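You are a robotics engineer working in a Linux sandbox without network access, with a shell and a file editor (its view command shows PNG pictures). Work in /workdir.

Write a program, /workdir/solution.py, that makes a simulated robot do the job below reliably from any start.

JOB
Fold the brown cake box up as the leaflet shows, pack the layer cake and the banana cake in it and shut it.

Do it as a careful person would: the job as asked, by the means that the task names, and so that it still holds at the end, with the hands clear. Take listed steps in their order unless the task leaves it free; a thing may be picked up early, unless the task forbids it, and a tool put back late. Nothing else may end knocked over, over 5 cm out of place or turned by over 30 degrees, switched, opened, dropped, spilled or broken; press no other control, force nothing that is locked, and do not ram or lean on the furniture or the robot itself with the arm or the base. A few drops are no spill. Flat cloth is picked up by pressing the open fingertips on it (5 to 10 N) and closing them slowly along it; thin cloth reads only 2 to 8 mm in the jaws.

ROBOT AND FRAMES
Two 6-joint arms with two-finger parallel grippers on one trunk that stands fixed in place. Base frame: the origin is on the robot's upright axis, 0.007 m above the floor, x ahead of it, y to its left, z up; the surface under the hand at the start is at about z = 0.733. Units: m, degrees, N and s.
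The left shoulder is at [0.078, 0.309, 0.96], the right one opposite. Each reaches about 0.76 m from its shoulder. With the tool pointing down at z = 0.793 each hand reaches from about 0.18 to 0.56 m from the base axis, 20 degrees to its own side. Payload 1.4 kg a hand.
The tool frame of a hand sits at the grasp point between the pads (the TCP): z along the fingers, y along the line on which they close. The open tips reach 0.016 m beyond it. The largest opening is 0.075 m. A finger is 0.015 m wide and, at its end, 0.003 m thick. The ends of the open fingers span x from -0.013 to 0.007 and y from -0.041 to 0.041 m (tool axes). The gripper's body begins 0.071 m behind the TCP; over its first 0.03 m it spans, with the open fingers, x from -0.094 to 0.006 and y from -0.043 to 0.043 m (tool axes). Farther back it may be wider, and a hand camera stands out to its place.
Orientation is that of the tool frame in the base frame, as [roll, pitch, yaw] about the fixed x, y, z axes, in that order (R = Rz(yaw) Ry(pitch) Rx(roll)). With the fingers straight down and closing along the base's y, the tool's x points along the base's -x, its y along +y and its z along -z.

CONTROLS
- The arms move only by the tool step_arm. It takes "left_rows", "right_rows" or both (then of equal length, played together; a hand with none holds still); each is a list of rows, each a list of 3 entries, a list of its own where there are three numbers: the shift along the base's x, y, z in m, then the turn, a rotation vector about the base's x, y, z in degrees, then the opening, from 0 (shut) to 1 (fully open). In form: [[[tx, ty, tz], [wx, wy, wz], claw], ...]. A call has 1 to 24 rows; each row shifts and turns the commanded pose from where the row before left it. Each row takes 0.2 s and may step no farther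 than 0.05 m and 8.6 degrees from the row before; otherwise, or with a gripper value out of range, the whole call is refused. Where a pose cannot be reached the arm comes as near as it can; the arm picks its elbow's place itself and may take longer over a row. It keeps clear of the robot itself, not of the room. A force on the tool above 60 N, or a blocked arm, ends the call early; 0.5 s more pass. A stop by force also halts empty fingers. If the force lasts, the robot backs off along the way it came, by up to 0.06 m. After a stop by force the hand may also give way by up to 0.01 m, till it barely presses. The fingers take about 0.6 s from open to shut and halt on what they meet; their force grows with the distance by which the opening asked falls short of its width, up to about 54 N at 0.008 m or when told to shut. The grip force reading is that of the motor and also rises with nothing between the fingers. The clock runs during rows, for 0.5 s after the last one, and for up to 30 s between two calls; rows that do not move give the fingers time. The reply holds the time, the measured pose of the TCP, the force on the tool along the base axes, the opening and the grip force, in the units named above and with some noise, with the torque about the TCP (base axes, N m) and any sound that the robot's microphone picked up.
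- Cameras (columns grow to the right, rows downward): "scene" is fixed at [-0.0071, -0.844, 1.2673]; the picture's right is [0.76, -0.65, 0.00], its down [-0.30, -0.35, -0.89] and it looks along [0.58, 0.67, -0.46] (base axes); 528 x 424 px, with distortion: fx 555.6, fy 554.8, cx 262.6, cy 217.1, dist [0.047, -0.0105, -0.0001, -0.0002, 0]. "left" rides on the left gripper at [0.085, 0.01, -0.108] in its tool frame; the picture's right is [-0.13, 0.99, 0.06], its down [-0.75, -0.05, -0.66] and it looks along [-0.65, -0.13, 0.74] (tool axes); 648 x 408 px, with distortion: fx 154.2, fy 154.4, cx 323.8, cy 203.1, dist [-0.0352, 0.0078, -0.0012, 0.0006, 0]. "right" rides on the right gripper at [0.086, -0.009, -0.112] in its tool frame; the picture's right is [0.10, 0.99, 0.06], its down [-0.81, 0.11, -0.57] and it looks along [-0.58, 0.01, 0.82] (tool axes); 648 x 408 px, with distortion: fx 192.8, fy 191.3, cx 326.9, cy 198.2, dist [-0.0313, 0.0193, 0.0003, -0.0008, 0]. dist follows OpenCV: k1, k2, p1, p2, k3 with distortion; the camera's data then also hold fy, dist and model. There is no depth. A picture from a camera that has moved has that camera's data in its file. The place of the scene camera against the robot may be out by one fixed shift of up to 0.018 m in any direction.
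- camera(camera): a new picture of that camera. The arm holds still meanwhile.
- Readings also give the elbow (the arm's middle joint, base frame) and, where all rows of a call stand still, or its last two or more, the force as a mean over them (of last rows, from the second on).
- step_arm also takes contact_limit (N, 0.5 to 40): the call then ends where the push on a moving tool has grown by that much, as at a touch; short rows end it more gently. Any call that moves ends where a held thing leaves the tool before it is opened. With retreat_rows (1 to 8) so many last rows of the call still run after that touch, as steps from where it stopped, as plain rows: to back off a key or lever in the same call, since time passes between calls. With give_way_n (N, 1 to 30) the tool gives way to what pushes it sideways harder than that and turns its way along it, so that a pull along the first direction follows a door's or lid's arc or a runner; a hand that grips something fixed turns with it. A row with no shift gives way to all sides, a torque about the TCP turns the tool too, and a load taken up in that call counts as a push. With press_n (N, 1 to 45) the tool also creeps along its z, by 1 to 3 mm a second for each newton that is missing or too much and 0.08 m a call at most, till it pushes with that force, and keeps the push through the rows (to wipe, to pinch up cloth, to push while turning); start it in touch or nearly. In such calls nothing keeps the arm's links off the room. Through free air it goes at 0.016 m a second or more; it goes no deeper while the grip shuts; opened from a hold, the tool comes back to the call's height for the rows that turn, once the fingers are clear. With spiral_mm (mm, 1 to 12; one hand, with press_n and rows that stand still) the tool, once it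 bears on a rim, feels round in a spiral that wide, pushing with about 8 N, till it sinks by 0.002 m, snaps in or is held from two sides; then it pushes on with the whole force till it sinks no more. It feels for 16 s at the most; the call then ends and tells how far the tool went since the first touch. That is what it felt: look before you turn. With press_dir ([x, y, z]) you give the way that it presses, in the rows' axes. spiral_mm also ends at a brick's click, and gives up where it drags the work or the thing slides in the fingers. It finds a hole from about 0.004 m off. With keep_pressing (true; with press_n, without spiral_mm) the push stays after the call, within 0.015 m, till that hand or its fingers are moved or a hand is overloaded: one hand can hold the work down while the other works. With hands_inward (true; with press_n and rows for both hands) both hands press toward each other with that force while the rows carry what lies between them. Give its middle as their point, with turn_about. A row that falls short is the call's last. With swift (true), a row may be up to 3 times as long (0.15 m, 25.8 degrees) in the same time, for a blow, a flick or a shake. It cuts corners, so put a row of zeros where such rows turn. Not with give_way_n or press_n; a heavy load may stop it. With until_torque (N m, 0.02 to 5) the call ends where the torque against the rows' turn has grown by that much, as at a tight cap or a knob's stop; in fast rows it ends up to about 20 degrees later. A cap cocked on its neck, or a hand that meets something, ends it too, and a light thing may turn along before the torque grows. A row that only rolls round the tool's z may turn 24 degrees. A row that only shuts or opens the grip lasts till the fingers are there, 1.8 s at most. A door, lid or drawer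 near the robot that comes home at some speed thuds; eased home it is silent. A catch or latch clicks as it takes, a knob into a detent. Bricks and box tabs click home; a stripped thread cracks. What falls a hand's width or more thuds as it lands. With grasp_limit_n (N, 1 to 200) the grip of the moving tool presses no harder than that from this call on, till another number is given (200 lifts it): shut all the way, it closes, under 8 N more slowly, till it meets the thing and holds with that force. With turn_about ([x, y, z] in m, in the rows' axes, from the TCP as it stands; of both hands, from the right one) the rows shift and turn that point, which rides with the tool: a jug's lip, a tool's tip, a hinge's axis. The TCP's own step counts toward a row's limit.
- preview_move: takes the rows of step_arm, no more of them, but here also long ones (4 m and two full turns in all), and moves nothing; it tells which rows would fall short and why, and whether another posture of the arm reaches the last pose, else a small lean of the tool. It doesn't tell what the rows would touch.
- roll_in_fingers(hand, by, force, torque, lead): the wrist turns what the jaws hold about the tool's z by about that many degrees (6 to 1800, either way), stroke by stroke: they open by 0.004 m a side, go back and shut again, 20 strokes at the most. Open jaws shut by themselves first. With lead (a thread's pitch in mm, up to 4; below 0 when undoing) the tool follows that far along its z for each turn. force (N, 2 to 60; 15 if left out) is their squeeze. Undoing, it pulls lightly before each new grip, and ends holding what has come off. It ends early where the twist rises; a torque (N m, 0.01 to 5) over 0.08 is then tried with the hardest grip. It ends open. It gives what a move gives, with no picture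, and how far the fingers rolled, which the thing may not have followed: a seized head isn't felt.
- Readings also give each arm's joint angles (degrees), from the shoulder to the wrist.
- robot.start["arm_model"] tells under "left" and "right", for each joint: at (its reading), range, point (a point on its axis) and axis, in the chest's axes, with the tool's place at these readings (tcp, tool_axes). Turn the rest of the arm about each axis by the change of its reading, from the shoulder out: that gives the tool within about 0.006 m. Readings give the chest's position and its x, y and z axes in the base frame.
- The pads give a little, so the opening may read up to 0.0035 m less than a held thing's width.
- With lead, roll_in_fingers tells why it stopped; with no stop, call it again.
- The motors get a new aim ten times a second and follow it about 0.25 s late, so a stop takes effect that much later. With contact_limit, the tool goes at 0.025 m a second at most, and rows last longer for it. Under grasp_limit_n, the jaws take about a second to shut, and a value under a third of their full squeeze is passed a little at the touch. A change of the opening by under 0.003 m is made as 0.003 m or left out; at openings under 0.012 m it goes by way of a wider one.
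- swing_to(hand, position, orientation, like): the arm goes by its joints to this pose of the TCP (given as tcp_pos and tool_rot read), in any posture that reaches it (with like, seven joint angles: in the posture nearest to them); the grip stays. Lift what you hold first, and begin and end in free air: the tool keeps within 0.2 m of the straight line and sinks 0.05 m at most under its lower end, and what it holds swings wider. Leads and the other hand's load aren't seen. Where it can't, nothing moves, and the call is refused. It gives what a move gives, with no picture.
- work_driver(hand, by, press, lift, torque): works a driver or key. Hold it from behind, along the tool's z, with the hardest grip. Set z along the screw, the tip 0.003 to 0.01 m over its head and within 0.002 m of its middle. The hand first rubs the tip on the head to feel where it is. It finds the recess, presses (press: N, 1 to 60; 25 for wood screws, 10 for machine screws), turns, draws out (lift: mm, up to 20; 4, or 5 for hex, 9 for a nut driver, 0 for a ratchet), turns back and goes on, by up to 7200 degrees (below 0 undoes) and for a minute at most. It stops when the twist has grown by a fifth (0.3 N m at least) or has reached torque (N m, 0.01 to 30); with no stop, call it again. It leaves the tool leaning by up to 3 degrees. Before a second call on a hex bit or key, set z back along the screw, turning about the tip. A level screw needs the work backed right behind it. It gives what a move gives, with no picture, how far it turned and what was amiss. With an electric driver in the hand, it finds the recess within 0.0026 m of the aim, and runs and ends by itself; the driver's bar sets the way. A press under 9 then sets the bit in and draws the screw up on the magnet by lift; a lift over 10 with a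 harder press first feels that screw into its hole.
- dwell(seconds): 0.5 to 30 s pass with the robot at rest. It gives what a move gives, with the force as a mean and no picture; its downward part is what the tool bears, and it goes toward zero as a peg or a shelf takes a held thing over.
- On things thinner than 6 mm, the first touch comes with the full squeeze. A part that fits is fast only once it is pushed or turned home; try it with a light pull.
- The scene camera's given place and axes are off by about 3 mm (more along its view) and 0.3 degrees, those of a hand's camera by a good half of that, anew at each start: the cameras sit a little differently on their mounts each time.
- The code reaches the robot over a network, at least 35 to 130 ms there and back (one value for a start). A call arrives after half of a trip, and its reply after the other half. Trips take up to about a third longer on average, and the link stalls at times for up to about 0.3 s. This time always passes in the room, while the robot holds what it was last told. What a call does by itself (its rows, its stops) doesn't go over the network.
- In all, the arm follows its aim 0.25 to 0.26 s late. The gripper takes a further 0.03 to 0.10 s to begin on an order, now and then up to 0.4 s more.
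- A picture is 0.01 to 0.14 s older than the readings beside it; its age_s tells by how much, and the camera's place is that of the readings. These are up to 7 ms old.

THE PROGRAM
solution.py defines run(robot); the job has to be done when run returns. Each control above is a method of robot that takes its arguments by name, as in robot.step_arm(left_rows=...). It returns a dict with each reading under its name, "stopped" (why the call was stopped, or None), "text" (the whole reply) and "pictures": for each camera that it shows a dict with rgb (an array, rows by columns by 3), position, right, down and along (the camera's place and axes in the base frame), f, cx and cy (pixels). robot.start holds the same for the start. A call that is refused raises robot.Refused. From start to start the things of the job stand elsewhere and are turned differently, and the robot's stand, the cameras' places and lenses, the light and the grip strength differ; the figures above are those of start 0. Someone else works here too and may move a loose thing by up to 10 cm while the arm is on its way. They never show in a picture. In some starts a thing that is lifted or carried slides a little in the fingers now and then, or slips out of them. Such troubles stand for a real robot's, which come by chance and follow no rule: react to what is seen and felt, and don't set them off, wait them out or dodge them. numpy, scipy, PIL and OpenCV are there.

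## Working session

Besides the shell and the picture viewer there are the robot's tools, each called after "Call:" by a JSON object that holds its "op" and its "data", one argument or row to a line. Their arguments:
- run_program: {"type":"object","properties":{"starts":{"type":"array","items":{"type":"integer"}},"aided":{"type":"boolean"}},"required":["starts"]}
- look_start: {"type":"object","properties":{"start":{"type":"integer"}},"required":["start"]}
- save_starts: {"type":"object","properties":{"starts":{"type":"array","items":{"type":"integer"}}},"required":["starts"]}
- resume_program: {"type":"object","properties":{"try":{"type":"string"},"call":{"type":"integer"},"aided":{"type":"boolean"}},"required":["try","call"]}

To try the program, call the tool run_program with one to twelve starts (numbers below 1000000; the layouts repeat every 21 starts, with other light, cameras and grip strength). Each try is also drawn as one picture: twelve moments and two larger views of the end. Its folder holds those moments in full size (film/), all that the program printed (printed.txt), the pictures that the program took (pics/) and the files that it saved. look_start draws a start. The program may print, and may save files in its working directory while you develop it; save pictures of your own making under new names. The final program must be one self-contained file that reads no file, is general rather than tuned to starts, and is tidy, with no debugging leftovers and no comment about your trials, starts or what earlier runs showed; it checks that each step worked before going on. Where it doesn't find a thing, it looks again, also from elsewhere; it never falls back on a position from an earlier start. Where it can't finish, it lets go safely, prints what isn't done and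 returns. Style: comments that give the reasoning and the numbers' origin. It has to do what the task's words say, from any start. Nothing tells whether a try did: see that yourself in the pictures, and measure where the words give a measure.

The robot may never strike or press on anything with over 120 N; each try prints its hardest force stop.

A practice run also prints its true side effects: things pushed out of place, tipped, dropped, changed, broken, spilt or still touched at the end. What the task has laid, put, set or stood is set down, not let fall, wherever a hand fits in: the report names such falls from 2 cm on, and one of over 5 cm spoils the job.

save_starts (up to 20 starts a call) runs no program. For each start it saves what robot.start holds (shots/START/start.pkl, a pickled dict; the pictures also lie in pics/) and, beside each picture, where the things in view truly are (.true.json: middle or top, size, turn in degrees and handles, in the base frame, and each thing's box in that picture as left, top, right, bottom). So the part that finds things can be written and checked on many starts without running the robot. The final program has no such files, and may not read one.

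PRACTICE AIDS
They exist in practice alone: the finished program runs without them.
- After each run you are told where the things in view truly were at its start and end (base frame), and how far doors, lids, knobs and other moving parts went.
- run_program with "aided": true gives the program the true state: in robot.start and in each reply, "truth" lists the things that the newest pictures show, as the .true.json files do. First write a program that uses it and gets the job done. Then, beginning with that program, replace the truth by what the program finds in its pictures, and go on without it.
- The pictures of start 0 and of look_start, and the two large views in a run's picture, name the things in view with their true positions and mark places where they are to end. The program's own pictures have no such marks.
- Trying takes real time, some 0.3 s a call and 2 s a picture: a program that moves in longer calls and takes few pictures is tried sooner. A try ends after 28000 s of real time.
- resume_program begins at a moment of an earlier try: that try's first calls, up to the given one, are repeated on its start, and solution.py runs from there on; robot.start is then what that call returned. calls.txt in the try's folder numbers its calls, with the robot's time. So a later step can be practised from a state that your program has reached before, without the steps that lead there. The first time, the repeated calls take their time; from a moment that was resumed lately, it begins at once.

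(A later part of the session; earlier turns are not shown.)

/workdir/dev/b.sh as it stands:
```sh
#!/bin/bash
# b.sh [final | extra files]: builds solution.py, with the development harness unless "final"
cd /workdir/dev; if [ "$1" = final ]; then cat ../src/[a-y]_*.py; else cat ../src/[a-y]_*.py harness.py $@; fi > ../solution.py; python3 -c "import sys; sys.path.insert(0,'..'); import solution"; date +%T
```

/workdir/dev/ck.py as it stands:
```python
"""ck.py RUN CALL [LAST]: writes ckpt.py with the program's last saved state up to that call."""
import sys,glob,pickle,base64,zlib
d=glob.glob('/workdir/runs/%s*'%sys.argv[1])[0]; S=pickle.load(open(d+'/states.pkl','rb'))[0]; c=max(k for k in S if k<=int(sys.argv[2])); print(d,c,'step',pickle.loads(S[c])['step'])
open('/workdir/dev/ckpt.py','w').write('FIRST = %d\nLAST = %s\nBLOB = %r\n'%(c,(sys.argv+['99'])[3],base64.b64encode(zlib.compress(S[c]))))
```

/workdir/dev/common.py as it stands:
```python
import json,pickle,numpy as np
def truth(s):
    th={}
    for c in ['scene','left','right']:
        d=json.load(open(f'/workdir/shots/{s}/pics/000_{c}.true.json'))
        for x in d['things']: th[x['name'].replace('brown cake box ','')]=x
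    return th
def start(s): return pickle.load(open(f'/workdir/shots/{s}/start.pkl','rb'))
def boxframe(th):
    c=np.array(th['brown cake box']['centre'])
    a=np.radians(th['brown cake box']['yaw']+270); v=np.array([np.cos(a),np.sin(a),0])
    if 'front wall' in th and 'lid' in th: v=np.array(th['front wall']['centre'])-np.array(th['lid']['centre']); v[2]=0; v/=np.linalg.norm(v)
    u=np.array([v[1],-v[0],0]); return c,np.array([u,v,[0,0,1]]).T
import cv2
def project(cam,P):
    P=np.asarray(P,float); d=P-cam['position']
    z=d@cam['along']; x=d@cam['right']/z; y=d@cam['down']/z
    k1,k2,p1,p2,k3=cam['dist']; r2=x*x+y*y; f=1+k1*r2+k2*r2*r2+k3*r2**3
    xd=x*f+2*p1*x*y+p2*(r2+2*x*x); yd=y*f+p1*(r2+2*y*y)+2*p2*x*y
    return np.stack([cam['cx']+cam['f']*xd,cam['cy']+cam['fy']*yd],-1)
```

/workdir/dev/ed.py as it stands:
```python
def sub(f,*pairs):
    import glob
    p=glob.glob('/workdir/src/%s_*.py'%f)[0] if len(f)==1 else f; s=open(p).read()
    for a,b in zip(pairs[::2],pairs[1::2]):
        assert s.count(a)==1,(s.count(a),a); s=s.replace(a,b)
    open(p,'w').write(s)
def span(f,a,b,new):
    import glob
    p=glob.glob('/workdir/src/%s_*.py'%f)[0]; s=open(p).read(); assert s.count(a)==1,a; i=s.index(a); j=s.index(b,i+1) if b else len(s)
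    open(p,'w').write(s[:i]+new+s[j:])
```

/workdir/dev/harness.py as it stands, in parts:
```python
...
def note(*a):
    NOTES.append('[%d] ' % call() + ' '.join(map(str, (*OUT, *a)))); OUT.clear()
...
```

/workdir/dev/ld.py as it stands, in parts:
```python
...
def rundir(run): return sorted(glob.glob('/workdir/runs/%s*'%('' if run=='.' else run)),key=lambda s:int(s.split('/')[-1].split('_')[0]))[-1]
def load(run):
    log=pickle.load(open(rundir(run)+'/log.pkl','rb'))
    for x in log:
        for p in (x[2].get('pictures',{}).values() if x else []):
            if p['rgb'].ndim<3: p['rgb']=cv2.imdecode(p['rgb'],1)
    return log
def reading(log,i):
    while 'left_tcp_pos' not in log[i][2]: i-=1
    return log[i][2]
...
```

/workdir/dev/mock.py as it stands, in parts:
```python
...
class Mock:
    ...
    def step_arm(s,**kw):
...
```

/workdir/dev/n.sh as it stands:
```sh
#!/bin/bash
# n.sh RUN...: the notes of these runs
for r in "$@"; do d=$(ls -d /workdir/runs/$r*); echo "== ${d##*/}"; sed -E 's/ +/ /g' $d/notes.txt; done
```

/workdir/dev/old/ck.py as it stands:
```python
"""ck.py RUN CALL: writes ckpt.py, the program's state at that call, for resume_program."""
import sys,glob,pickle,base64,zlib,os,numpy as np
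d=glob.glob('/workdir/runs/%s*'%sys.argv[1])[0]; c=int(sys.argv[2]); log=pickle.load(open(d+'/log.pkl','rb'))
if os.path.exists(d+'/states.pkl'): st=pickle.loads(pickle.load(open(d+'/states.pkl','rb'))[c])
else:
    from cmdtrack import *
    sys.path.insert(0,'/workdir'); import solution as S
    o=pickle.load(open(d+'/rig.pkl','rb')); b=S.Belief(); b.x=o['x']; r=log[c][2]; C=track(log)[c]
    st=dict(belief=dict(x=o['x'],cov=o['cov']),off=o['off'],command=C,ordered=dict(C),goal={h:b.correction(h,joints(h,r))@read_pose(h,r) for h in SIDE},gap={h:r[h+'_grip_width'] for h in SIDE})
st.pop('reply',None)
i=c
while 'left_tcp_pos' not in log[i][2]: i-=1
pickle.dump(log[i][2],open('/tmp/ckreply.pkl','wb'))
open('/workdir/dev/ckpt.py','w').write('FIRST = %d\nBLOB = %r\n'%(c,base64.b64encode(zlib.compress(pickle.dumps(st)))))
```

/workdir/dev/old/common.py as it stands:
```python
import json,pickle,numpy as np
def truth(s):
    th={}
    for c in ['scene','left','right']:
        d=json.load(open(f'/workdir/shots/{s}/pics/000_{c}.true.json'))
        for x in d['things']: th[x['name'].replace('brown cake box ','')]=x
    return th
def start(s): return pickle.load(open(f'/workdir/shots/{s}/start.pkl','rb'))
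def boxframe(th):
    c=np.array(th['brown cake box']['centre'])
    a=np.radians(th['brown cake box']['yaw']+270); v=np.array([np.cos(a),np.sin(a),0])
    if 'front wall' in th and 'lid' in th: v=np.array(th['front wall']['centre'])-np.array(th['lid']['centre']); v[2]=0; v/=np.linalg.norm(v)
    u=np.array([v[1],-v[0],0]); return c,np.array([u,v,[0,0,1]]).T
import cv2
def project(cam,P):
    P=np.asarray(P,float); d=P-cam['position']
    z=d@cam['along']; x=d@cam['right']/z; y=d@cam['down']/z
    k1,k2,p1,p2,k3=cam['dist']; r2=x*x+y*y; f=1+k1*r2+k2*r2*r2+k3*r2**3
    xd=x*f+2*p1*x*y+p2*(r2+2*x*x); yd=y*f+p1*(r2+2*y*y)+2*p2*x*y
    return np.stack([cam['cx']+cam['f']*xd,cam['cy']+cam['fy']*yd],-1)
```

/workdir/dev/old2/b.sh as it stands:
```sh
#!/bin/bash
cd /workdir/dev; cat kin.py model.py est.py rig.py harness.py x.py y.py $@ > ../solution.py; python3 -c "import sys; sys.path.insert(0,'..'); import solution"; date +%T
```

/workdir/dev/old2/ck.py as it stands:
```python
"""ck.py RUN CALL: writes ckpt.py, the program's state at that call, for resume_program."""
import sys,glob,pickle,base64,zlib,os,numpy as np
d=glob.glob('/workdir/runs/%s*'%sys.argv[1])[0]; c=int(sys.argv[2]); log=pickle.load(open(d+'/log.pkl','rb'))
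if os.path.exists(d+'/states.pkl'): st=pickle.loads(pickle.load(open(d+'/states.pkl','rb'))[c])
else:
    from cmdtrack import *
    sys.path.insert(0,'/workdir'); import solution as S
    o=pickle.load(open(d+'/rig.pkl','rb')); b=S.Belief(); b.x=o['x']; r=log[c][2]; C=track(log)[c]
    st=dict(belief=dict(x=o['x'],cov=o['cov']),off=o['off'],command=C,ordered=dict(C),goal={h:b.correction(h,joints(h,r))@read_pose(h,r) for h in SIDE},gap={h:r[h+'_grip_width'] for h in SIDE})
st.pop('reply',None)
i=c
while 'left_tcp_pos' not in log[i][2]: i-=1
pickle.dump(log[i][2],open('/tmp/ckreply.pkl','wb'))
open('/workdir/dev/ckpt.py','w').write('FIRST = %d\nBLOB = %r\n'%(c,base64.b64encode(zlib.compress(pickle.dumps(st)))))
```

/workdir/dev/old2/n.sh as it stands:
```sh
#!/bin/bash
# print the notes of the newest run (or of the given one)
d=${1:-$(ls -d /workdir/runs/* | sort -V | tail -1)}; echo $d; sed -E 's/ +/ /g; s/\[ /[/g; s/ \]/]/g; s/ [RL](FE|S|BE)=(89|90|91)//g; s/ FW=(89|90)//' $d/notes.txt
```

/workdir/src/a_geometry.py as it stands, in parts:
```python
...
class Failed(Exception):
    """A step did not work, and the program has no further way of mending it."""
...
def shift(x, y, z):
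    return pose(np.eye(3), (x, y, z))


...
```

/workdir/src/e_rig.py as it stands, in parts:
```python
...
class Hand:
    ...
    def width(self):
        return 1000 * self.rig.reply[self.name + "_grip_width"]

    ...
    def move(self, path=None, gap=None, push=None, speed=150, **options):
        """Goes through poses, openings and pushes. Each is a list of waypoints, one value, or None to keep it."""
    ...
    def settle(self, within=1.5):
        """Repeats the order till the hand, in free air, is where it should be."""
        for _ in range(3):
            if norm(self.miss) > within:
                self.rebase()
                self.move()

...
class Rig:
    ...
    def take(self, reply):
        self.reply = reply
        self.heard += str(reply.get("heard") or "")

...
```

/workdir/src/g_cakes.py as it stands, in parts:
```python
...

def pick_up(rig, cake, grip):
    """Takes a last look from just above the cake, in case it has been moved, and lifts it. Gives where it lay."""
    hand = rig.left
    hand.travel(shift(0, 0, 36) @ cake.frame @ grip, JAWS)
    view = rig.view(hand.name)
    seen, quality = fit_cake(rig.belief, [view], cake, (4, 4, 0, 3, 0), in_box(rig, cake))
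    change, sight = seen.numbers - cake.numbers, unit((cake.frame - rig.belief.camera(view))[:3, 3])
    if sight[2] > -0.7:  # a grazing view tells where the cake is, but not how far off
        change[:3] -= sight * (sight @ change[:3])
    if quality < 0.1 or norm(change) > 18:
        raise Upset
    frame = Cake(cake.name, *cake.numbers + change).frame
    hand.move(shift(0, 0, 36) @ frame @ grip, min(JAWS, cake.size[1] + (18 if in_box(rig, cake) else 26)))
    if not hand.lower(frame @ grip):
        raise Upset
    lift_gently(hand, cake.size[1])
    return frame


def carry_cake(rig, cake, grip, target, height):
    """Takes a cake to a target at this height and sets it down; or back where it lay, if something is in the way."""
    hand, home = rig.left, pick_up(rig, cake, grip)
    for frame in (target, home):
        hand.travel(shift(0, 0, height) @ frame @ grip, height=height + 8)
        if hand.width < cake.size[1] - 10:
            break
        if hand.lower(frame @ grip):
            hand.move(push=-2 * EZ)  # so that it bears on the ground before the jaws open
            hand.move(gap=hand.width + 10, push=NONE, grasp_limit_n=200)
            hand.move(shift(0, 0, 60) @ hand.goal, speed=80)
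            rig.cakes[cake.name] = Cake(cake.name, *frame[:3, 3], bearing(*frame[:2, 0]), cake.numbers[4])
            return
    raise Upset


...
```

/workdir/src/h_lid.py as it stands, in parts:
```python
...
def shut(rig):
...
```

```bash
cd /workdir/dev && cat > t_g6.py <<'E'
from ld import *
for a in sys.argv[1:]:
    run,c=a.split(':'); L=pickle.load(open(rundir(run)+'/log.pkl','rb')); c=int(c); t=reading(L,c-1)['time_s']; o=[]
    for n,k,r in L[c:c+9]:
        if 'left_grip_width' in r: o.append('%.1fs %.1f/%.1f'%(r['time_s']-t,r['left_grip_width']*1e3,r['left_grip_force'])); t=r['time_s']
    print(a,' | '.join(o))
E
./py t_g6.py 055_start3:686 055_start8:70 049_start4:176 051_start1:95 051_start1:751 053_start2:804 055_start0:132 044_start5:68 047_start1:50 047_start6:53 048_start0:45 050_start5:50 057:186; grep -l crack ../runs/*/notes.txt; grep -h -o '.\{60\}crack.\{40\}' ../runs/*/notes.txt
```

```text
055_start3:686 1.0s 43.4/0.2 | 1.0s 50.4/0.1 | 1.0s 38.9/33.9 | 0.7s 42.1/0.0 | 1.0s 50.2/0.1 | 1.0s 42.1/0.0 | 0.9s 50.2/0.1 | 0.8s 41.0/0.6 | 1.0s 50.2/0.1
055_start8:70 1.0s 43.4/1.0 | 0.9s 50.4/0.1 | 1.7s 43.4/0.0 | 0.8s 50.4/0.1 | 0.9s 42.4/0.0 | 1.0s 50.4/0.0 | 1.0s 42.4/0.0 | 0.9s 50.4/0.0 | 1.0s 41.4/0.0
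049_start4:176 0.8s 42.0/8.6 | 1.6s 42.0/9.4 | 1.1s 61.1/0.0 | 1.0s 55.0/0.2 | 0.8s 52.0/0.1 | 1.3s 49.0/0.2 | 0.9s 46.0/0.4 | 1.3s 43.3/0.0 | 1.4s 40.4/0.0
051_start1:95 1.0s 46.8/10.8 | 0.9s 46.8/10.6 | 1.0s 46.8/10.6 | 1.4s 46.8/10.5 | 0.9s 46.8/9.8 | 0.8s 46.8/10.7 | 0.8s 46.8/10.9 | 1.7s 46.8/10.6 | 1.0s 58.9/0.1
051_start1:751 1.3s 46.8/9.7 | 0.8s 46.8/9.5 | 1.2s 46.8/9.7 | 2.5s 46.8/9.7 | 0.8s 46.8/10.0 | 2.2s 46.8/9.8 | 1.1s 58.9/0.0 | 1.4s 58.9/0.0 | 0.8s 58.9/0.0
053_start2:804 0.8s 48.0/11.7 | 1.0s 48.0/11.0 | 0.8s 48.0/11.7 | 1.1s 48.0/11.2 | 2.2s 48.0/11.3 | 0.8s 48.0/11.6 | 2.3s 48.0/11.9 | 1.0s 60.0/0.1 | 1.5s 60.0/0.0
055_start0:132 1.2s 45.8/8.7 | 0.9s 45.8/8.4 | 0.8s 45.8/8.8 | 1.6s 45.8/8.6 | 0.8s 45.8/8.2 | 0.7s 45.8/8.9 | 0.8s 45.8/8.4 | 0.8s 45.8/8.5 | 0.9s 45.8/8.8
044_start5:68 2.7s 43.5/5.7 | 1.0s 43.5/5.7 | 0.8s 43.5/6.6 | 1.0s 43.5/6.6 | 1.9s 43.5/6.1 | 0.8s 43.5/6.1 | 1.6s 43.7/6.5 | 1.0s 55.8/0.0 | 1.3s 55.8/0.2
047_start1:50 2.7s 47.2/7.4 | 1.1s 47.2/6.7 | 0.9s 47.2/6.9 | 1.0s 47.2/6.9 | 1.8s 47.2/7.0 | 0.9s 47.2/6.9 | 0.9s 47.2/6.8 | 0.8s 47.2/7.4 | 0.9s 47.2/7.5
047_start6:53 2.0s 43.9/8.1 | 1.0s 43.1/5.9 | 0.8s 43.3/6.8 | 1.4s 43.3/6.8 | 0.7s 43.3/6.1 | 0.8s 43.3/7.0 | 0.8s 43.3/6.2 | 0.9s 43.3/6.6 | 1.0s 55.3/0.0
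048_start0:45 1.6s 45.8/19.7 | 1.5s 45.8/4.8 | 1.0s 45.8/4.7 | 0.9s 45.8/4.8 | 1.0s 59.8/0.0 | 1.3s 66.8/0.1 | 2.1s 45.8/4.9 | 1.6s 45.5/5.1 | 0.9s 45.5/4.9
050_start5:50 1.3s 44.0/1.7 | 1.0s 57.0/0.0 | 1.6s 43.3/19.2 | 0.9s 57.5/0.1 | 2.7s 43.7/5.7 | 0.8s 55.8/0.2 | 1.6s 43.3/18.4 | 0.9s 56.3/0.1 | 2.3s 43.7/4.8
057:186 0.9s 54.5/0.1 | 1.2s 46.4/8.5 | 0.8s 46.4/8.8 | 0.8s 54.5/0.1 | 1.4s 47.4/0.2 | 0.9s 47.4/0.0 | 1.0s 54.5/0.1 | 1.0s 47.4/0.1 | 0.8s 47.4/0.1
../runs/047_start0/notes.txt
../runs/048_start0/notes.txt
../runs/049_start4/notes.txt
../runs/050_start4/notes.txt
../runs/055_start8/notes.txt
../runs/057_start9/notes.txt
237] {52 heard: crack} LEFT LEFT LEFT LEFT LEFT {183 heard: crack} <199 95,98 -2,0,0> <209 98,97 -2,0,0> 
```

```bash
cd /workdir/dev && cat > x.py <<'E'

def lift_gently(hand, width):
    rig = hand.rig
    def go(gaps, move=0, other=0, **k):
        t = rig.reply['time_s']
        if other: k['right_rows'] = [[[0, 0, other * 1e-3], [0, 0, 0], 1] for g in gaps]
        rig.take(rig.robot.step_arm(left_rows=[[[0, 0, move * 1e-3], [0, 0, 0], g / 74.87] for g in gaps], **k)); return '%.1f/%.0f/%.0f' % (hand.width, hand.squeeze, 10 * (rig.reply['time_s'] - t))
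    for a in range(53, 40, -1):
        go([a + 7], 3); r = go([a], -3); r += ' ' + go([a])
        if hand.squeeze > 1.8: break
    note('a', a, r)
    V = {'move3': lambda: (go([a + 7], 3), go([a], -3) + '>' + go([a]))[1],
         'move3-4': lambda: (go([a + 4], 3), go([a], -3) + '>' + go([a]))[1],
         'other': lambda: (go([a + 7], 0, 5), go([a], 0, -5) + '>' + go([a]))[1],
         'move1.2': lambda: (go([a + 7], 1.2), go([a], -1.2) + '>' + go([a]))[1],
         'a-1': lambda: (go([a + 7], 3), go([a - 1], -3) + '>' + go([a - 1]))[1],
         'L4': lambda: (go([a + 7], 3, grasp_limit_n=4), go([a], -3) + '>' + go([a]))[1],
         'L1still': lambda: (go([a + 3.2], grasp_limit_n=200), go([a], grasp_limit_n=1) + '>' + go([a]))[1],
         'base': lambda: (go([a + 7], grasp_limit_n=200), go([a]))[1],
         }
    for name, f in V.items(): note(name, *[f() for _ in range(8)])
    go([70]); raise Failed('experiment over')
E
./py ck.py 055_start9 35 1 && ./b.sh ckpt.py x.py
```

```text
/workdir/runs/055_start9 35 step 1
17:04:32
```

Call:
{"op": "resume_program", "data": {
  "try": "055_start9",
  "call": 35,
  "aided": true
}}

```text
start 9: the program ran to its end; ended at 326 s after 248 calls; force stops 0; side effects: order layer cake broken; picture: runs/058_start9/film.png
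truly, at the start (base frame, m): brown cake box middle [0.479, -0.159, 0.739], turned 165.0 degrees; layer cake middle [0.627, 0.062, 0.752], turned -44.0 degrees; brown cake box inside top [0.479, -0.161, 0.74], turned 165.0 degrees; banana cake middle [0.616, 0.241, 0.752], turned 37.0 degrees; brown cake box right back ear middle [0.338, -0.233, 0.739], turned to 0.0 degrees (shut 90.0, open 0.0); brown cake box right side middle [0.365, -0.129, 0.739], turned to -0.0 degrees (shut 90.0, open 0.0); brown cake box right lid wing middle [0.321, -0.34, 0.739], turned to 0.0 degrees (shut 90.0, open 0.0); brown cake box right front ear middle [0.392, -0.025, 0.739], turned to -0.0 degrees (shut 90.0, open 0.0); brown cake box back wall middle [0.452, -0.264, 0.739], turned to -0.0 degrees (shut 90.0, open 0.0); brown cake box lid middle [0.426, -0.364, 0.739], turned to -0.0 degrees (shut 90.0, open 0.0); brown cake box front wall middle [0.507, -0.054, 0.739], turned to -0.0 degrees (shut 90.0, open 0.0); brown cake box wall top middle [0.514, -0.025, 0.739], turned to -0.0 degrees (shut 90.0, open 0.0); brown cake box inner wall middle [0.522, 0.003, 0.739], turned to -0.0 degrees (shut 90.0, open 0.0); brown cake box left back ear middle [0.566, -0.293, 0.739], turned to 0.0 degrees (shut 90.0, open 0.0); brown cake box left side middle [0.594, -0.189, 0.739], turned to -0.0 degrees (shut 90.0, open 0.0); brown cake box lid flap middle [0.401, -0.459, 0.739], turned to 0.0 degrees (shut 90.0, open 0.0)
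truly, at the end (base frame, m): brown cake box middle [0.479, -0.159, 0.739], turned 165.0 degrees; layer cake middle [0.634, 0.056, 0.752], turned -43.0 degrees; brown cake box inside top [0.479, -0.161, 0.74], turned 165.0 degrees; banana cake middle [0.616, 0.241, 0.752], turned 37.0 degrees; brown cake box right lid wing middle [0.321, -0.34, 0.739], turned to 0.0 degrees (shut 90.0, open 0.0); brown cake box lid flap middle [0.401, -0.459, 0.739], turned to 0.0 degrees (shut 90.0, open 0.0); brown cake box lid middle [0.426, -0.364, 0.739], turned to -0.0 degrees (shut 90.0, open 0.0); brown cake box right back ear middle [0.338, -0.233, 0.739], turned to 0.0 degrees (shut 90.0, open 0.0); brown cake box back wall middle [0.452, -0.264, 0.739], turned to -0.0 degrees (shut 90.0, open 0.0); brown cake box left lid wing middle [0.529, -0.394, 0.739], turned to 0.0 degrees (shut 90.0, open 0.0); brown cake box left back ear middle [0.566, -0.293, 0.739], turned to 0.0 degrees (shut 90.0, open 0.0); brown cake box right side middle [0.365, -0.129, 0.739], turned to -0.0 degrees (shut 90.0, open 0.0); brown cake box left side middle [0.594, -0.189, 0.739], turned to -0.0 degrees (shut 90.0, open 0.0); brown cake box right front ear middle [0.392, -0.025, 0.739], turned to -0.0 degrees (shut 90.0, open 0.0); brown cake box inner wall middle [0.522, 0.003, 0.739], turned to -0.0 degrees (shut 90.0, open 0.0); brown cake box front wall middle [0.507, -0.054, 0.739], turned to -0.0 degrees (shut 90.0, open 0.0)
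truly, parts that move: brown cake box right back ear turns from 90 (shut) to 0 (open) degrees: 0 at the start, 0 to 0 on the way, 0 at the end; brown cake box right side turns from 90 (shut) to 0 (open) degrees: -0 at the start, -0 to -0 on the way, -0 at the end; brown cake box right lid wing turns from 90 (shut) to 0 (open) degrees: 0 at the start, 0 to 0 on the way, 0 at the end; brown cake box right front ear turns from 90 (shut) to 0 (open) degrees: -0 at the start, -0 to -0 on the way, -0 at the end; brown cake box back wall turns from 90 (shut) to 0 (open) degrees: -0 at the start, -0 to -0 on the way, -0 at the end; brown cake box lid turns from 90 (shut) to 0 (open) degrees: -0 at the start, -0 to -0 on the way, -0 at the end; brown cake box front wall turns from 90 (shut) to 0 (open) degrees: -0 at the start, -0 to -0 on the way, -0 at the end; brown cake box wall top turns from 90 (shut) to 0 (open) degrees: -0 at the start, -0 to -0 on the way, -0 at the end
Stopped, because experiment over. Not done: make room for folding
```

```bash
cd /workdir/dev && ./n.sh 058 | cut -c1-300
```

```text
== 058_start9
[87] <39 no ban> <46 lay q90 -2,3,0> {74 heard: crack} LEFT a 42 41.7/10/8 41.7/9/8
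[111] move3 42.3/4/13>42.3/3/8 41.7/10/13>41.7/10/8 42.3/3/13>42.3/3/8 41.7/9/13>41.7/9/8 42.3/4/14>42.3/3/7 41.7/9/14>41.7/10/7 42.3/4/13>42.3/4/8 41.7/9/13>41.7/10/8
[135] move3-4 42.3/4/13>42.3/4/8 41.7/9/13>41.7/9/8 42.5/4/13>42.5/4/8 41.7/9/8>41.7/9/8 42.3/3/8>42.3/3/8 41.7/9/13>41.7/8/7 42.3/4/12>42.3/3/9 41.7/10/13>41.7/9/8
[159] other 42.3/4/14>42.3/4/7 41.7/9/12>41.7/9/8 42.5/4/13>42.5/4/8 41.8/9/8>41.7/9/8 42.3/3/13>42.3/4/8 41.7/9/14>41.7/10/8 42.5/4/13>42.5/4/8 41.7/9/8>41.7/9/8
[183] move1.2 42.3/4/8>42.5/4/8 41.8/9/13>41.8/9/7 42.3/4/13>42.3/4/8 41.7/9/13>41.7/9/8 42.5/4/13>42.3/3/7 41.7/9/13>41.7/10/8 42.3/4/13>42.3/4/8 41.8/9/13>41.7/9/8
[207] LEFT a-1 42.0/7/8>42.0/7/8 42.1/6/13>42.1/6/8 42.2/6/13>42.2/6/8 42.2/6/13>42.2/5/8 40.9/0/20>40.9/0/8 40.9/0/13>40.9/0/8 40.9/0/13>40.9/0/8 40.9/0/13>40.9/0/7
[231] L4 41.9/0/8>41.9/0/8 43.2/0/13>43.2/0/8 42.2/0/13>42.2/0/8 42.2/0/13>42.2/0/8 40.6/0/12>40.6/0/8 42.6/0/14>42.6/0/7 41.6/0/13>41.6/0/8 42.7/0/13>42.7/0/8
[255] L1still 41.7/0/8>41.7/0/8 42.7/0/13>42.7/0/8 42.7/0/8>42.7/0/8 42.7/0/13>42.7/0/8 42.7/0/8>42.7/0/8 42.7/0/8>42.7/0/8 42.7/0/13>42.7/0/8 42.7/0/13>42.7/0/8
[271] base 41.7/0/8 41.7/0/10 41.7/0/9 41.7/0/10 41.7/0/8 41.7/0/10 41.7/0/10 41.7/0/9
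[272] FAILED experiment over lay634,56,752,0
[283] END cpu 5
```

```bash
cd /workdir/dev && cat > x.py <<'E'

def lift_gently(hand, width):
    rig = hand.rig
    def by(d, **k):
        t = rig.reply['time_s']; hand.move(gap=hand.width + d, **k); return '%.1f/%.0f/%.0f' % (hand.width, hand.squeeze, 10 * (rig.reply['time_s'] - t))
    for g in (14, 8): hand.move(gap=width + g)
    for rep in range(6):
        o = []
        for i in range(20):
            r = by(-2.7); o.append(r)
            by(6 if hand.squeeze > 1.8 else 5); by(-2.7)
        note(*o)
    hand.move(gap=70); raise Failed('experiment over')
E
./b.sh ckpt.py x.py
```

```text
17:09:40
```

Call:
{"op": "resume_program", "data": {
  "try": "055_start9",
  "call": 35,
  "aided": true
}}

```text
start 9: the program ran to its end; ended at 485 s after 390 calls; force stops 0; side effects: none; picture: runs/059_start9/film.png
truly, at the start (base frame, m): brown cake box middle [0.479, -0.159, 0.739], turned 165.0 degrees; layer cake middle [0.627, 0.062, 0.752], turned -44.0 degrees; brown cake box inside top [0.479, -0.161, 0.74], turned 165.0 degrees; banana cake middle [0.616, 0.241, 0.752], turned 37.0 degrees; brown cake box right back ear middle [0.338, -0.233, 0.739], turned to 0.0 degrees (shut 90.0, open 0.0); brown cake box right side middle [0.365, -0.129, 0.739], turned to -0.0 degrees (shut 90.0, open 0.0); brown cake box right lid wing middle [0.321, -0.34, 0.739], turned to 0.0 degrees (shut 90.0, open 0.0); brown cake box right front ear middle [0.392, -0.025, 0.739], turned to -0.0 degrees (shut 90.0, open 0.0); brown cake box back wall middle [0.452, -0.264, 0.739], turned to -0.0 degrees (shut 90.0, open 0.0); brown cake box lid middle [0.426, -0.364, 0.739], turned to -0.0 degrees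 (shut 90.0, open 0.0); brown cake box front wall middle [0.507, -0.054, 0.739], turned to -0.0 degrees (shut 90.0, open 0.0); brown cake box wall top middle [0.514, -0.025, 0.739], turned to -0.0 degrees (shut 90.0, open 0.0); brown cake box inner wall middle [0.522, 0.003, 0.739], turned to -0.0 degrees (shut 90.0, open 0.0); brown cake box left back ear middle [0.566, -0.293, 0.739], turned to 0.0 degrees (shut 90.0, open 0.0); brown cake box left side middle [0.594, -0.189, 0.739], turned to -0.0 degrees (shut 90.0, open 0.0); brown cake box lid flap middle [0.401, -0.459, 0.739], turned to 0.0 degrees (shut 90.0, open 0.0)
truly, at the end (base frame, m): brown cake box middle [0.479, -0.159, 0.739], turned 165.0 degrees; layer cake middle [0.627, 0.062, 0.752], turned -44.0 degrees; brown cake box inside top [0.479, -0.161, 0.74], turned 165.0 degrees; banana cake middle [0.616, 0.241, 0.752], turned 37.0 degrees; brown cake box right lid wing middle [0.321, -0.34, 0.739], turned to 0.0 degrees (shut 90.0, open 0.0); brown cake box lid flap middle [0.401, -0.459, 0.739], turned to 0.0 degrees (shut 90.0, open 0.0); brown cake box lid middle [0.426, -0.364, 0.739], turned to -0.0 degrees (shut 90.0, open 0.0); brown cake box right back ear middle [0.338, -0.233, 0.739], turned to 0.0 degrees (shut 90.0, open 0.0); brown cake box back wall middle [0.452, -0.264, 0.739], turned to -0.0 degrees (shut 90.0, open 0.0); brown cake box left lid wing middle [0.529, -0.394, 0.739], turned to 0.0 degrees (shut 90.0, open 0.0); brown cake box left back ear middle [0.566, -0.293, 0.739], turned to 0.0 degrees (shut 90.0, open 0.0); brown cake box right side middle [0.365, -0.129, 0.739], turned to -0.0 degrees (shut 90.0, open 0.0); brown cake box left side middle [0.594, -0.189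, 0.739], turned to -0.0 degrees (shut 90.0, open 0.0); brown cake box right front ear middle [0.392, -0.025, 0.739], turned to -0.0 degrees (shut 90.0, open 0.0); brown cake box inner wall middle [0.522, 0.003, 0.739], turned to -0.0 degrees (shut 90.0, open 0.0); brown cake box front wall middle [0.507, -0.054, 0.739], turned to -0.0 degrees (shut 90.0, open 0.0)
truly, parts that move: brown cake box right back ear turns from 90 (shut) to 0 (open) degrees: 0 at the start, 0 to 0 on the way, 0 at the end; brown cake box right side turns from 90 (shut) to 0 (open) degrees: -0 at the start, -0 to -0 on the way, -0 at the end; brown cake box right lid wing turns from 90 (shut) to 0 (open) degrees: 0 at the start, 0 to 0 on the way, 0 at the end; brown cake box right front ear turns from 90 (shut) to 0 (open) degrees: -0 at the start, -0 to -0 on the way, -0 at the end; brown cake box back wall turns from 90 (shut) to 0 (open) degrees: -0 at the start, -0 to -0 on the way, -0 at the end; brown cake box lid turns from 90 (shut) to 0 (open) degrees: -0 at the start, -0 to -0 on the way, -0 at the end; brown cake box front wall turns from 90 (shut) to 0 (open) degrees: -0 at the start, -0 to -0 on the way, -0 at the end; brown cake box wall top turns from 90 (shut) to 0 (open) degrees: -0 at the start, -0 to -0 on the way, -0 at the end
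Stopped, because experiment over. Not done: make room for folding
```

```bash
cd /workdir/dev && ./n.sh 059 | cut -c1-300
```

```text
== 059_start9
[113] <39 no ban> <46 lay q93 -2,2,0> 50.0/0/13 49.0/0/13 48.1/0/8 47.5/2/8 47.7/1/8 47.3/2/13 47.7/1/8 47.3/3/13 47.6/3/13 47.9/1/8 47.4/2/8 47.7/2/8 47.3/3/8 47.6/1/13 47.3/3/8 47.6/1/8 47.3/3/8 47.6/2/13 47.9/1/8 47.4/3/8
[173] 47.7/2/13 47.9/1/13 47.4/3/13 47.7/2/8 47.3/3/8 47.6/2/8 47.9/1/13 47.4/3/13 47.7/2/13 47.3/3/13 47.6/2/13 47.3/3/13 47.6/2/13 47.3/3/8 47.6/1/14 47.3/3/13 47.6/2/8 47.3/3/8 47.6/1/8 47.3/3/13
[233] 47.6/2/8 47.9/1/14 47.3/2/8 47.7/2/13 47.3/3/13 47.6/1/8 47.3/3/8 47.6/2/13 47.9/1/15 47.4/3/13 47.7/1/8 47.3/3/13 47.6/2/8 47.9/0/13 47.4/3/13 47.7/2/13 47.3/3/14 47.6/2/13 47.3/4/13 47.6/2/13
[293] 47.3/4/13 47.6/2/13 47.9/1/13 47.4/3/13 47.7/1/8 47.3/3/13 47.6/2/13 47.3/3/14 47.6/2/13 47.2/3/8 47.6/1/8 47.2/3/13 47.5/1/13 47.2/3/8 47.6/2/13 47.7/1/14 47.3/3/13 47.6/1/13 47.2/3/13 47.6/2/13
[353] 47.2/3/13 47.6/2/13 47.2/4/13 47.6/2/13 47.2/3/13 47.5/2/13 47.2/3/8 47.5/1/8 47.2/4/13 47.5/1/8 47.2/4/8 47.5/2/13 47.2/4/13 47.5/2/7 47.7/1/13 47.3/3/13 47.6/2/13 47.7/1/8 47.3/3/13 47.6/1/13
[413] 47.2/3/13 47.6/1/13 47.2/3/8 47.5/2/13 47.7/1/13 47.3/2/8 47.6/2/13 47.9/2/13 47.3/3/13 47.6/1/14 47.2/3/13 47.6/2/14 47.2/3/13 47.5/2/13 47.2/3/13 47.5/2/8 47.2/4/13 47.5/2/13 47.2/4/13 47.5/2/13
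[414] FAILED experiment over 
[425] END cpu 6
```

```bash
cd /workdir/dev && cat ed.py tr.py; ./n.sh 055_start9 | tail -2 | cut -c1-700; ./n.sh 055_start5 | grep -n -m1 roll_in | cut -c1-900
```

```text
def sub(f,*pairs):
    import glob
    p=glob.glob('/workdir/src/%s_*.py'%f)[0] if len(f)==1 else f; s=open(p).read()
    for a,b in zip(pairs[::2],pairs[1::2]):
        assert s.count(a)==1,(s.count(a),a); s=s.replace(a,b)
    open(p,'w').write(s)
def span(f,a,b,new):
    import glob
    p=glob.glob('/workdir/src/%s_*.py'%f)[0]; s=open(p).read(); assert s.count(a)==1,a; i=s.index(a); j=s.index(b,i+1) if b else len(s)
    open(p,'w').write(s[:i]+new+s[j:])
"""tr.py RUN hand a b key...: the fingertips in the box's frame (by the calibration and the true box), with forces"""
from ld import *
run,h,a,b=sys.argv[1:5]; L=load(run); S,K=pickle.load(open(rundir(run)+'/states.pkl','rb')); a,b=int(a),int(b)
c=min(k for k in S if k>=a) if max(S)>=a else max(S); st=pickle.loads(S[c]); B=Belief(st['x'],st['cov']); look=max([k for k in K if k<=c]+[min(S)])
th={}; ref=None
for i,x in enumerate(L[:b]):
    if not x: continue
    n,k,r=x; th.update({x['name'].replace('brown cake box ',''):x for x in r.get('truth',[])})
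    if i==min(look,a) and th: ref=tplace(th)
    if i<a or h+'_grip_width' not in r: continue
    d=tplace(th)-ref if th else np.zeros(4); q=read_joints(h,r); F=np.array(r[h+'_wrist_force']); T,pts,ax=chain(h,q)
    give=np.degrees(np.cross(ax,apply(T,TIP)-pts)@-F/STIFFNESS); box=lying(*(B.place+d*[1,1,0,1]))
    T=inv(box)@B.correction(h,q,slack=-FLEX*give)@read_pose(h,r); w=r[h+'_grip_width']*1e3; rows=k.get(h+'_rows'); f=lambda v:','.join('%d'%x for x in np.round(v))
    print(i,'%d g%.0f'%(len(rows),rows[-1][2]*75) if rows else n[:2],'w%.0f %.0fN'%(w,r[h+'_grip_force']),f(apply(T,fingertip(1,w))),f(apply(T,fingertip(-1,w))),'F',f(-F@box[:3,:3]),'|',*['%.1f'%th[TK[x]]['now'] for x in sys.argv[5:] if th],'d'+f(d) if abs(d).max()>1.5 else '','STOP' if r['stopped'] else '')
[830] <762 98,96 -1,-2,0> hold_front: push_lid: BA=90 LI=18 () stand_back_wall: push_lid: LI=52 box464,19,739,-2 lay464,-16,755,0 ban465,48,755,0 (LI=88 FL=91 lay471,-15,755,0 ban470,50,755,0) tuck_flap: <827 92,92 0,-1,-1 BA~84 LI~93 FL~85> #9 done
[832] END cpu 39
17:[974] <330 94,93 2,1,0> hold: (ffe=99 TO=14 IN=22) stroke: ffe=88 TO=1 IN=7 <351 92,88 2,1,0 TO~9> (ffe=95 TO=15 IN=28) stroke: ffe=88 TO=2 IN=11 <362 88,89 2,1,0 TO~12> swing_up: nfe=95 ffe=96 FR=91 TO=57 IN=28 LEFT LEFT LEFT roll_in: nfe=87 ffe=88 FR=61 TO=43 IN=69 box420,-14,746,1 <449 84,95 2,0,-1 TO~83 IN~87> hold: FR=50 push_up: FR=78 LEFT roll_in: FR=63 <523 86,99 0,0,0 TO~90 IN~88> hold: FR=51 push_up: FR=73 LEFT roll_in: FR=61 box423,-3,746,5 <600 86,99 0,0,-1 TO~90 IN~89> hold: FR=50 push_up: FR=77 LEFT roll_in: FR=60 <677 84,96 2,1,0 TO~92 IN~89> hold: FR=52 push_up: FR=73 roll_in: FR=60 box427,11,746,8 <752 83,97 3,0,-1 TO~88 IN~86> hold: FR=52 push_up: FR=80 LEFT roll_in: FR=63 <826 89,99 3,1,0 TO~82 IN~26> hold: FR=52 push_up: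 FR=80 LEFT roll_in: FR=64 box428,19,746,14 <903 88,97 2,0,-1 TO~72 IN~36> hold: FR=52 push_up: FR=82 LEFT LEFT roll_in: FR=64 box426,27,746,15 FAI
```

```bash
cd /workdir/dev && ./py tr.py 055_start9 left 806 824 back lid flap 'near wing' 'far wing' front; grep -o 'cake box lid turns[^;]*' ../runs/055_start9/*.txt | head -2; ./py tr.py 054 left 955 975 back lid flap 'near wing' 'far wing' front | tail -14
```

```text
806 st w44 1N 9,62,80 10,22,99 F -2,-2,0 | 86.0 76.3 113.8 95.7 101.2 89.5 d3,-2,0,-3 
807 2 g47 w48 1N 9,64,68 10,23,92 F -2,-2,0 | 86.5 80.3 111.7 95.7 101.0 89.5 d3,-2,0,-3 
808 st w48 2N 9,64,68 10,23,92 F -1,-2,-1 | 86.5 80.3 111.5 95.7 101.0 89.5 d3,-2,0,-3 
809 1 g49 w48 2N 7,66,61 8,26,87 F 1,-3,-2 | 86.8 82.4 110.2 95.7 101.0 89.5 d2,-2,0,-3 
810 st w48 2N 7,65,61 8,25,88 F 1,-2,-2 | 86.8 82.4 110.2 95.7 101.0 89.5 d2,-2,0,-3 
811 1 g50 w51 1N 7,69,51 8,26,79 F 0,-3,-1 | 87.2 86.0 106.2 95.7 101.0 89.5 d2,-3,0,-3 
812 4 g52 w51 1N 7,70,50 7,23,71 F 0,-2,0 | 87.2 86.3 99.2 95.7 101.0 89.6 d0,-2,0,-2 
813 3 g54 w54 1N 3,74,60 2,21,71 F 3,-3,-2 | 86.9 83.4 92.6 95.7 101.0 89.5  
814 2 g70 w70 0N 7,81,61 8,12,70 F 1,0,-2 | 87.0 83.9 92.5 95.7 101.0 89.5 d-1,3,0,-2 
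815 1 g70 w70 0N 6,85,56 6,16,64 F 3,-1,-3 | 88.5 85.9 92.6 95.7 101.0 89.5 d-1,3,0,-2 
816 1 g70 w70 0N 1,85,55 1,16,63 F 8,-1,-5 | 88.5 86.1 92.5 95.7 101.0 89.5 d0,4,0,-2 
817 1 g70 w70 0N 14,80,59 13,11,66 F -2,4,-4 | 88.4 87.1 91.8 95.7 101.0 89.5 d5,11,0,0 
818 1 g70 w70 0N 9,82,57 9,13,64 F 2,1,-7 | 88.4 87.6 91.5 95.7 101.0 89.5 d5,11,0,0 
819 dw w70 0N 9,82,57 9,13,64 F 2,2,-7 | 88.3 87.7 91.3 95.7 101.0 89.5 d5,11,0,0 
820 st w70 0N 11,81,58 11,12,65 F 1,1,-8 | 88.3 87.7 91.3 95.7 101.0 89.5 d5,12,0,0 
821 3 g70 w70 0N -2,91,135 -3,21,139 F 6,-3,2 | 88.2 87.8 91.3 95.7 101.0 89.5 d5,12,0,0 
822 st w70 0N -1,91,135 -2,21,139 F 5,-3,2 | 88.2 87.8 91.3 95.7 101.0 89.5 d5,12,0,0 
823 10 g75 w73 0N -121,356,153 -156,292,151 F -5,0,0 | 88.2 87.8 91.3 95.7 101.0 89.5 d5,12,0,0 
961 st w55 1N 11,70,114 10,15,120 F -1,0,-1 | 90.0 58.0 83.7 97.0 100.6 89.6 d1,-5,0,1 
962 1 g48 w48 1N 16,60,115 15,13,124 F -6,2,-2 | 89.7 57.9 96.2 97.0 100.6 89.6 d1,-5,0,1 
963 st w48 1N 10,63,113 10,16,121 F -1,-1,-2 | 89.7 57.9 96.2 97.0 100.6 89.6 d1,-5,0,1 
964 1 g44 w44 1N 11,57,113 11,14,122 F -2,0,-2 | 89.6 57.7 105.6 97.0 100.6 89.6 d1,-5,0,1 
965 st w44 0N 12,57,113 11,14,122 F -2,0,-2 | 89.6 57.7 105.6 97.0 100.6 89.6 d1,-5,0,1 
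966 1 g44 w44 0N 9,57,112 9,14,121 F 0,-1,-2 | 89.5 57.6 107.6 97.0 100.6 89.6 d1,-5,0,1 
967 st w44 0N 11,56,113 10,13,122 F -2,-1,-2 | 89.5 57.6 107.6 97.0 100.6 89.6 d1,-5,0,1 
968 2 g45 w44 1N 13,60,95 13,18,110 F -4,0,-2 | 89.4 65.0 112.2 97.0 100.6 89.6 d1,-5,0,1 
969 st w44 1N 11,62,93 11,21,108 F -2,-2,-1 | 89.7 64.8 112.6 97.0 100.6 89.6 d1,-5,0,1 
970 2 g46 w47 1N 10,65,79 10,23,99 F -2,-1,-1 | 89.8 70.3 111.6 97.0 100.6 89.6 d1,-5,0,1 
971 st w47 1N 10,65,78 10,23,98 F -1,-1,0 | 89.8 70.3 111.6 97.0 100.6 89.6 d1,-5,0,1 
972 2 g47 w47 1N 11,66,69 11,26,92 F -2,0,0 | 89.6 74.2 111.5 97.0 100.6 89.6 d2,-5,0,0 
973 st w47 1N 10,67,68 10,26,91 F -1,-2,0 | 89.7 74.2 113.4 97.0 100.6 89.6 d2,-4,0,0 
974 1 g49 w47 1N 9,68,61 9,28,86 F 0,-2,-3 | 89.6 77.4 111.0 97.0 100.6 89.6 d3,-4,0,0 
```

```bash
cd /workdir/dev && cat > /tmp/e1.py <<'E'
import sys; sys.path.insert(0,'/workdir/dev')
from ed import *
span('g','def lift_gently','def pick_up','''def lift_gently(hand, width):
    """Closes in on a cake till the jaws just feel it, and lifts it a little. It dents at 7 N, or 2 mm too deep."""
    # A force limit is passed at the touch, so the jaws go by width instead. They step by whole mm from where they are,
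    # 3 at the least, and may make a late step twice. So only the least step ever touches, and near the cake each one
    # reaches 1 mm farther than the last. It is asked for a little short, so that a touch doesn't prompt another.
    for _ in range(30):
        hand.move(gap=hand.width - 2.7)
        if hand.squeeze > 1.8:
            if abs(hand.goal[2, 1]) > 0.1:  # jaws that lean across the cake have to follow it as it turns into them
                hand.move(gap=0, grasp_limit_n=1)
            hand.move(shift(0, 0, 14) @ hand.goal, speed=60)
            hand.settle(9)
            if holds(hand, width):
                return
            hand.move(shift(0, 0, -14) @ hand.goal, max(hand.width, width) + 8, speed=60, grasp_limit_n=200)
        elif hand.width < width - 5:
            break
        elif hand.width < width + 7:
            hand.move(gap=hand.width + 5)
            hand.move(gap=hand.width - 2.7)
    raise Upset


''')
sub('g','def lift_gently','''def holds(hand, width):
    """Whether the jaws have a cake of this width. Empty, they read up to 0.9 N, or else they have shut."""
    return hand.width > width - 8 and (hand.squeeze > 1 or hand.gap == 0)


def lift_gently''',
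'''        if hand.width < cake.size[1] - 10:
''','''        if not holds(hand, cake.size[1]):
''')
E
grep -n "squeeze\|grip_force" ../src/*.py | wc -l; cat > t_g7.py <<'E'
from ld import *
v=[]
for run in ('059','058'):
  for x in pickle.load(open(rundir(run)+'/log.pkl','rb')):
    if x and 'left_grip_width' in x[2] and 50<x[2]['left_grip_width']*1e3<70: v.append(x[2]['left_grip_force'])
print(len(v),np.percentile(v,(50,90,99,100)))
for run,a,b in (('055_start9',65,76),('055_start9',689,702),('055_start3',120,131),('051_start3',200,211),('055_start0',223,232),('055_start0',85,92),('055_start6',71,80)):
  print(run,[(round(x[2]['left_grip_width']*1e3,1),x[2]['left_grip_force']) for x in pickle.load(open(rundir(run)+'/log.pkl','rb'))[a:b] if 'left_grip_width' in x[2]])
E
./py t_g7.py
```

```text
6
208 [0.1 0.1 0.2 0.2]
055_start9 [(47.4, 2.1), (47.5, 2.3), (47.4, 2.1), (47.4, 1.4), (47.4, 2.0), (47.4, 1.8), (47.4, 1.8), (47.4, 1.7), (47.4, 2.0), (47.4, 2.0), (47.4, 2.1)]
055_start9 [(47.4, 2.5), (47.4, 2.6), (47.4, 2.7), (47.4, 1.7), (47.4, 1.9), (47.4, 2.4), (47.4, 2.7), (47.4, 2.9), (47.4, 2.8), (47.4, 2.5), (47.4, 2.9), (47.4, 2.6), (57.4, 0.0)]
055_start3 [(43.0, 3.0), (43.0, 3.0), (43.0, 2.8), (43.0, 2.5), (43.0, 2.8), (43.0, 2.7), (43.0, 3.5), (43.0, 3.5), (43.0, 2.8), (43.0, 2.9), (43.0, 2.8)]
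051_start3 [(43.1, 2.1), (43.1, 1.9), (43.1, 1.9), (43.1, 1.9), (43.1, 2.1), (43.1, 2.0), (55.1, 0.1), (55.1, 0.0), (69.1, 0.1), (69.1, 0.1), (69.1, 0.0)]
055_start0 [(47.3, 2.1), (47.3, 2.0), (47.3, 2.2), (47.3, 2.3), (47.3, 2.2), (47.3, 0.7), (47.3, 1.7), (47.3, 1.1), (47.3, 1.5)]
055_start0 [(46.9, 2.2), (46.9, 1.8), (46.9, 1.5), (46.9, 1.3), (52.8, 0.1), (46.5, 3.3), (46.5, 3.7)]
055_start6 [(45.6, 2.4), (45.4, 1.7), (45.4, 0.8), (45.4, 0.9), (51.5, 0.1), (45.0, 3.0), (44.8, 2.7), (45.0, 3.0), (44.8, 2.3)]
```

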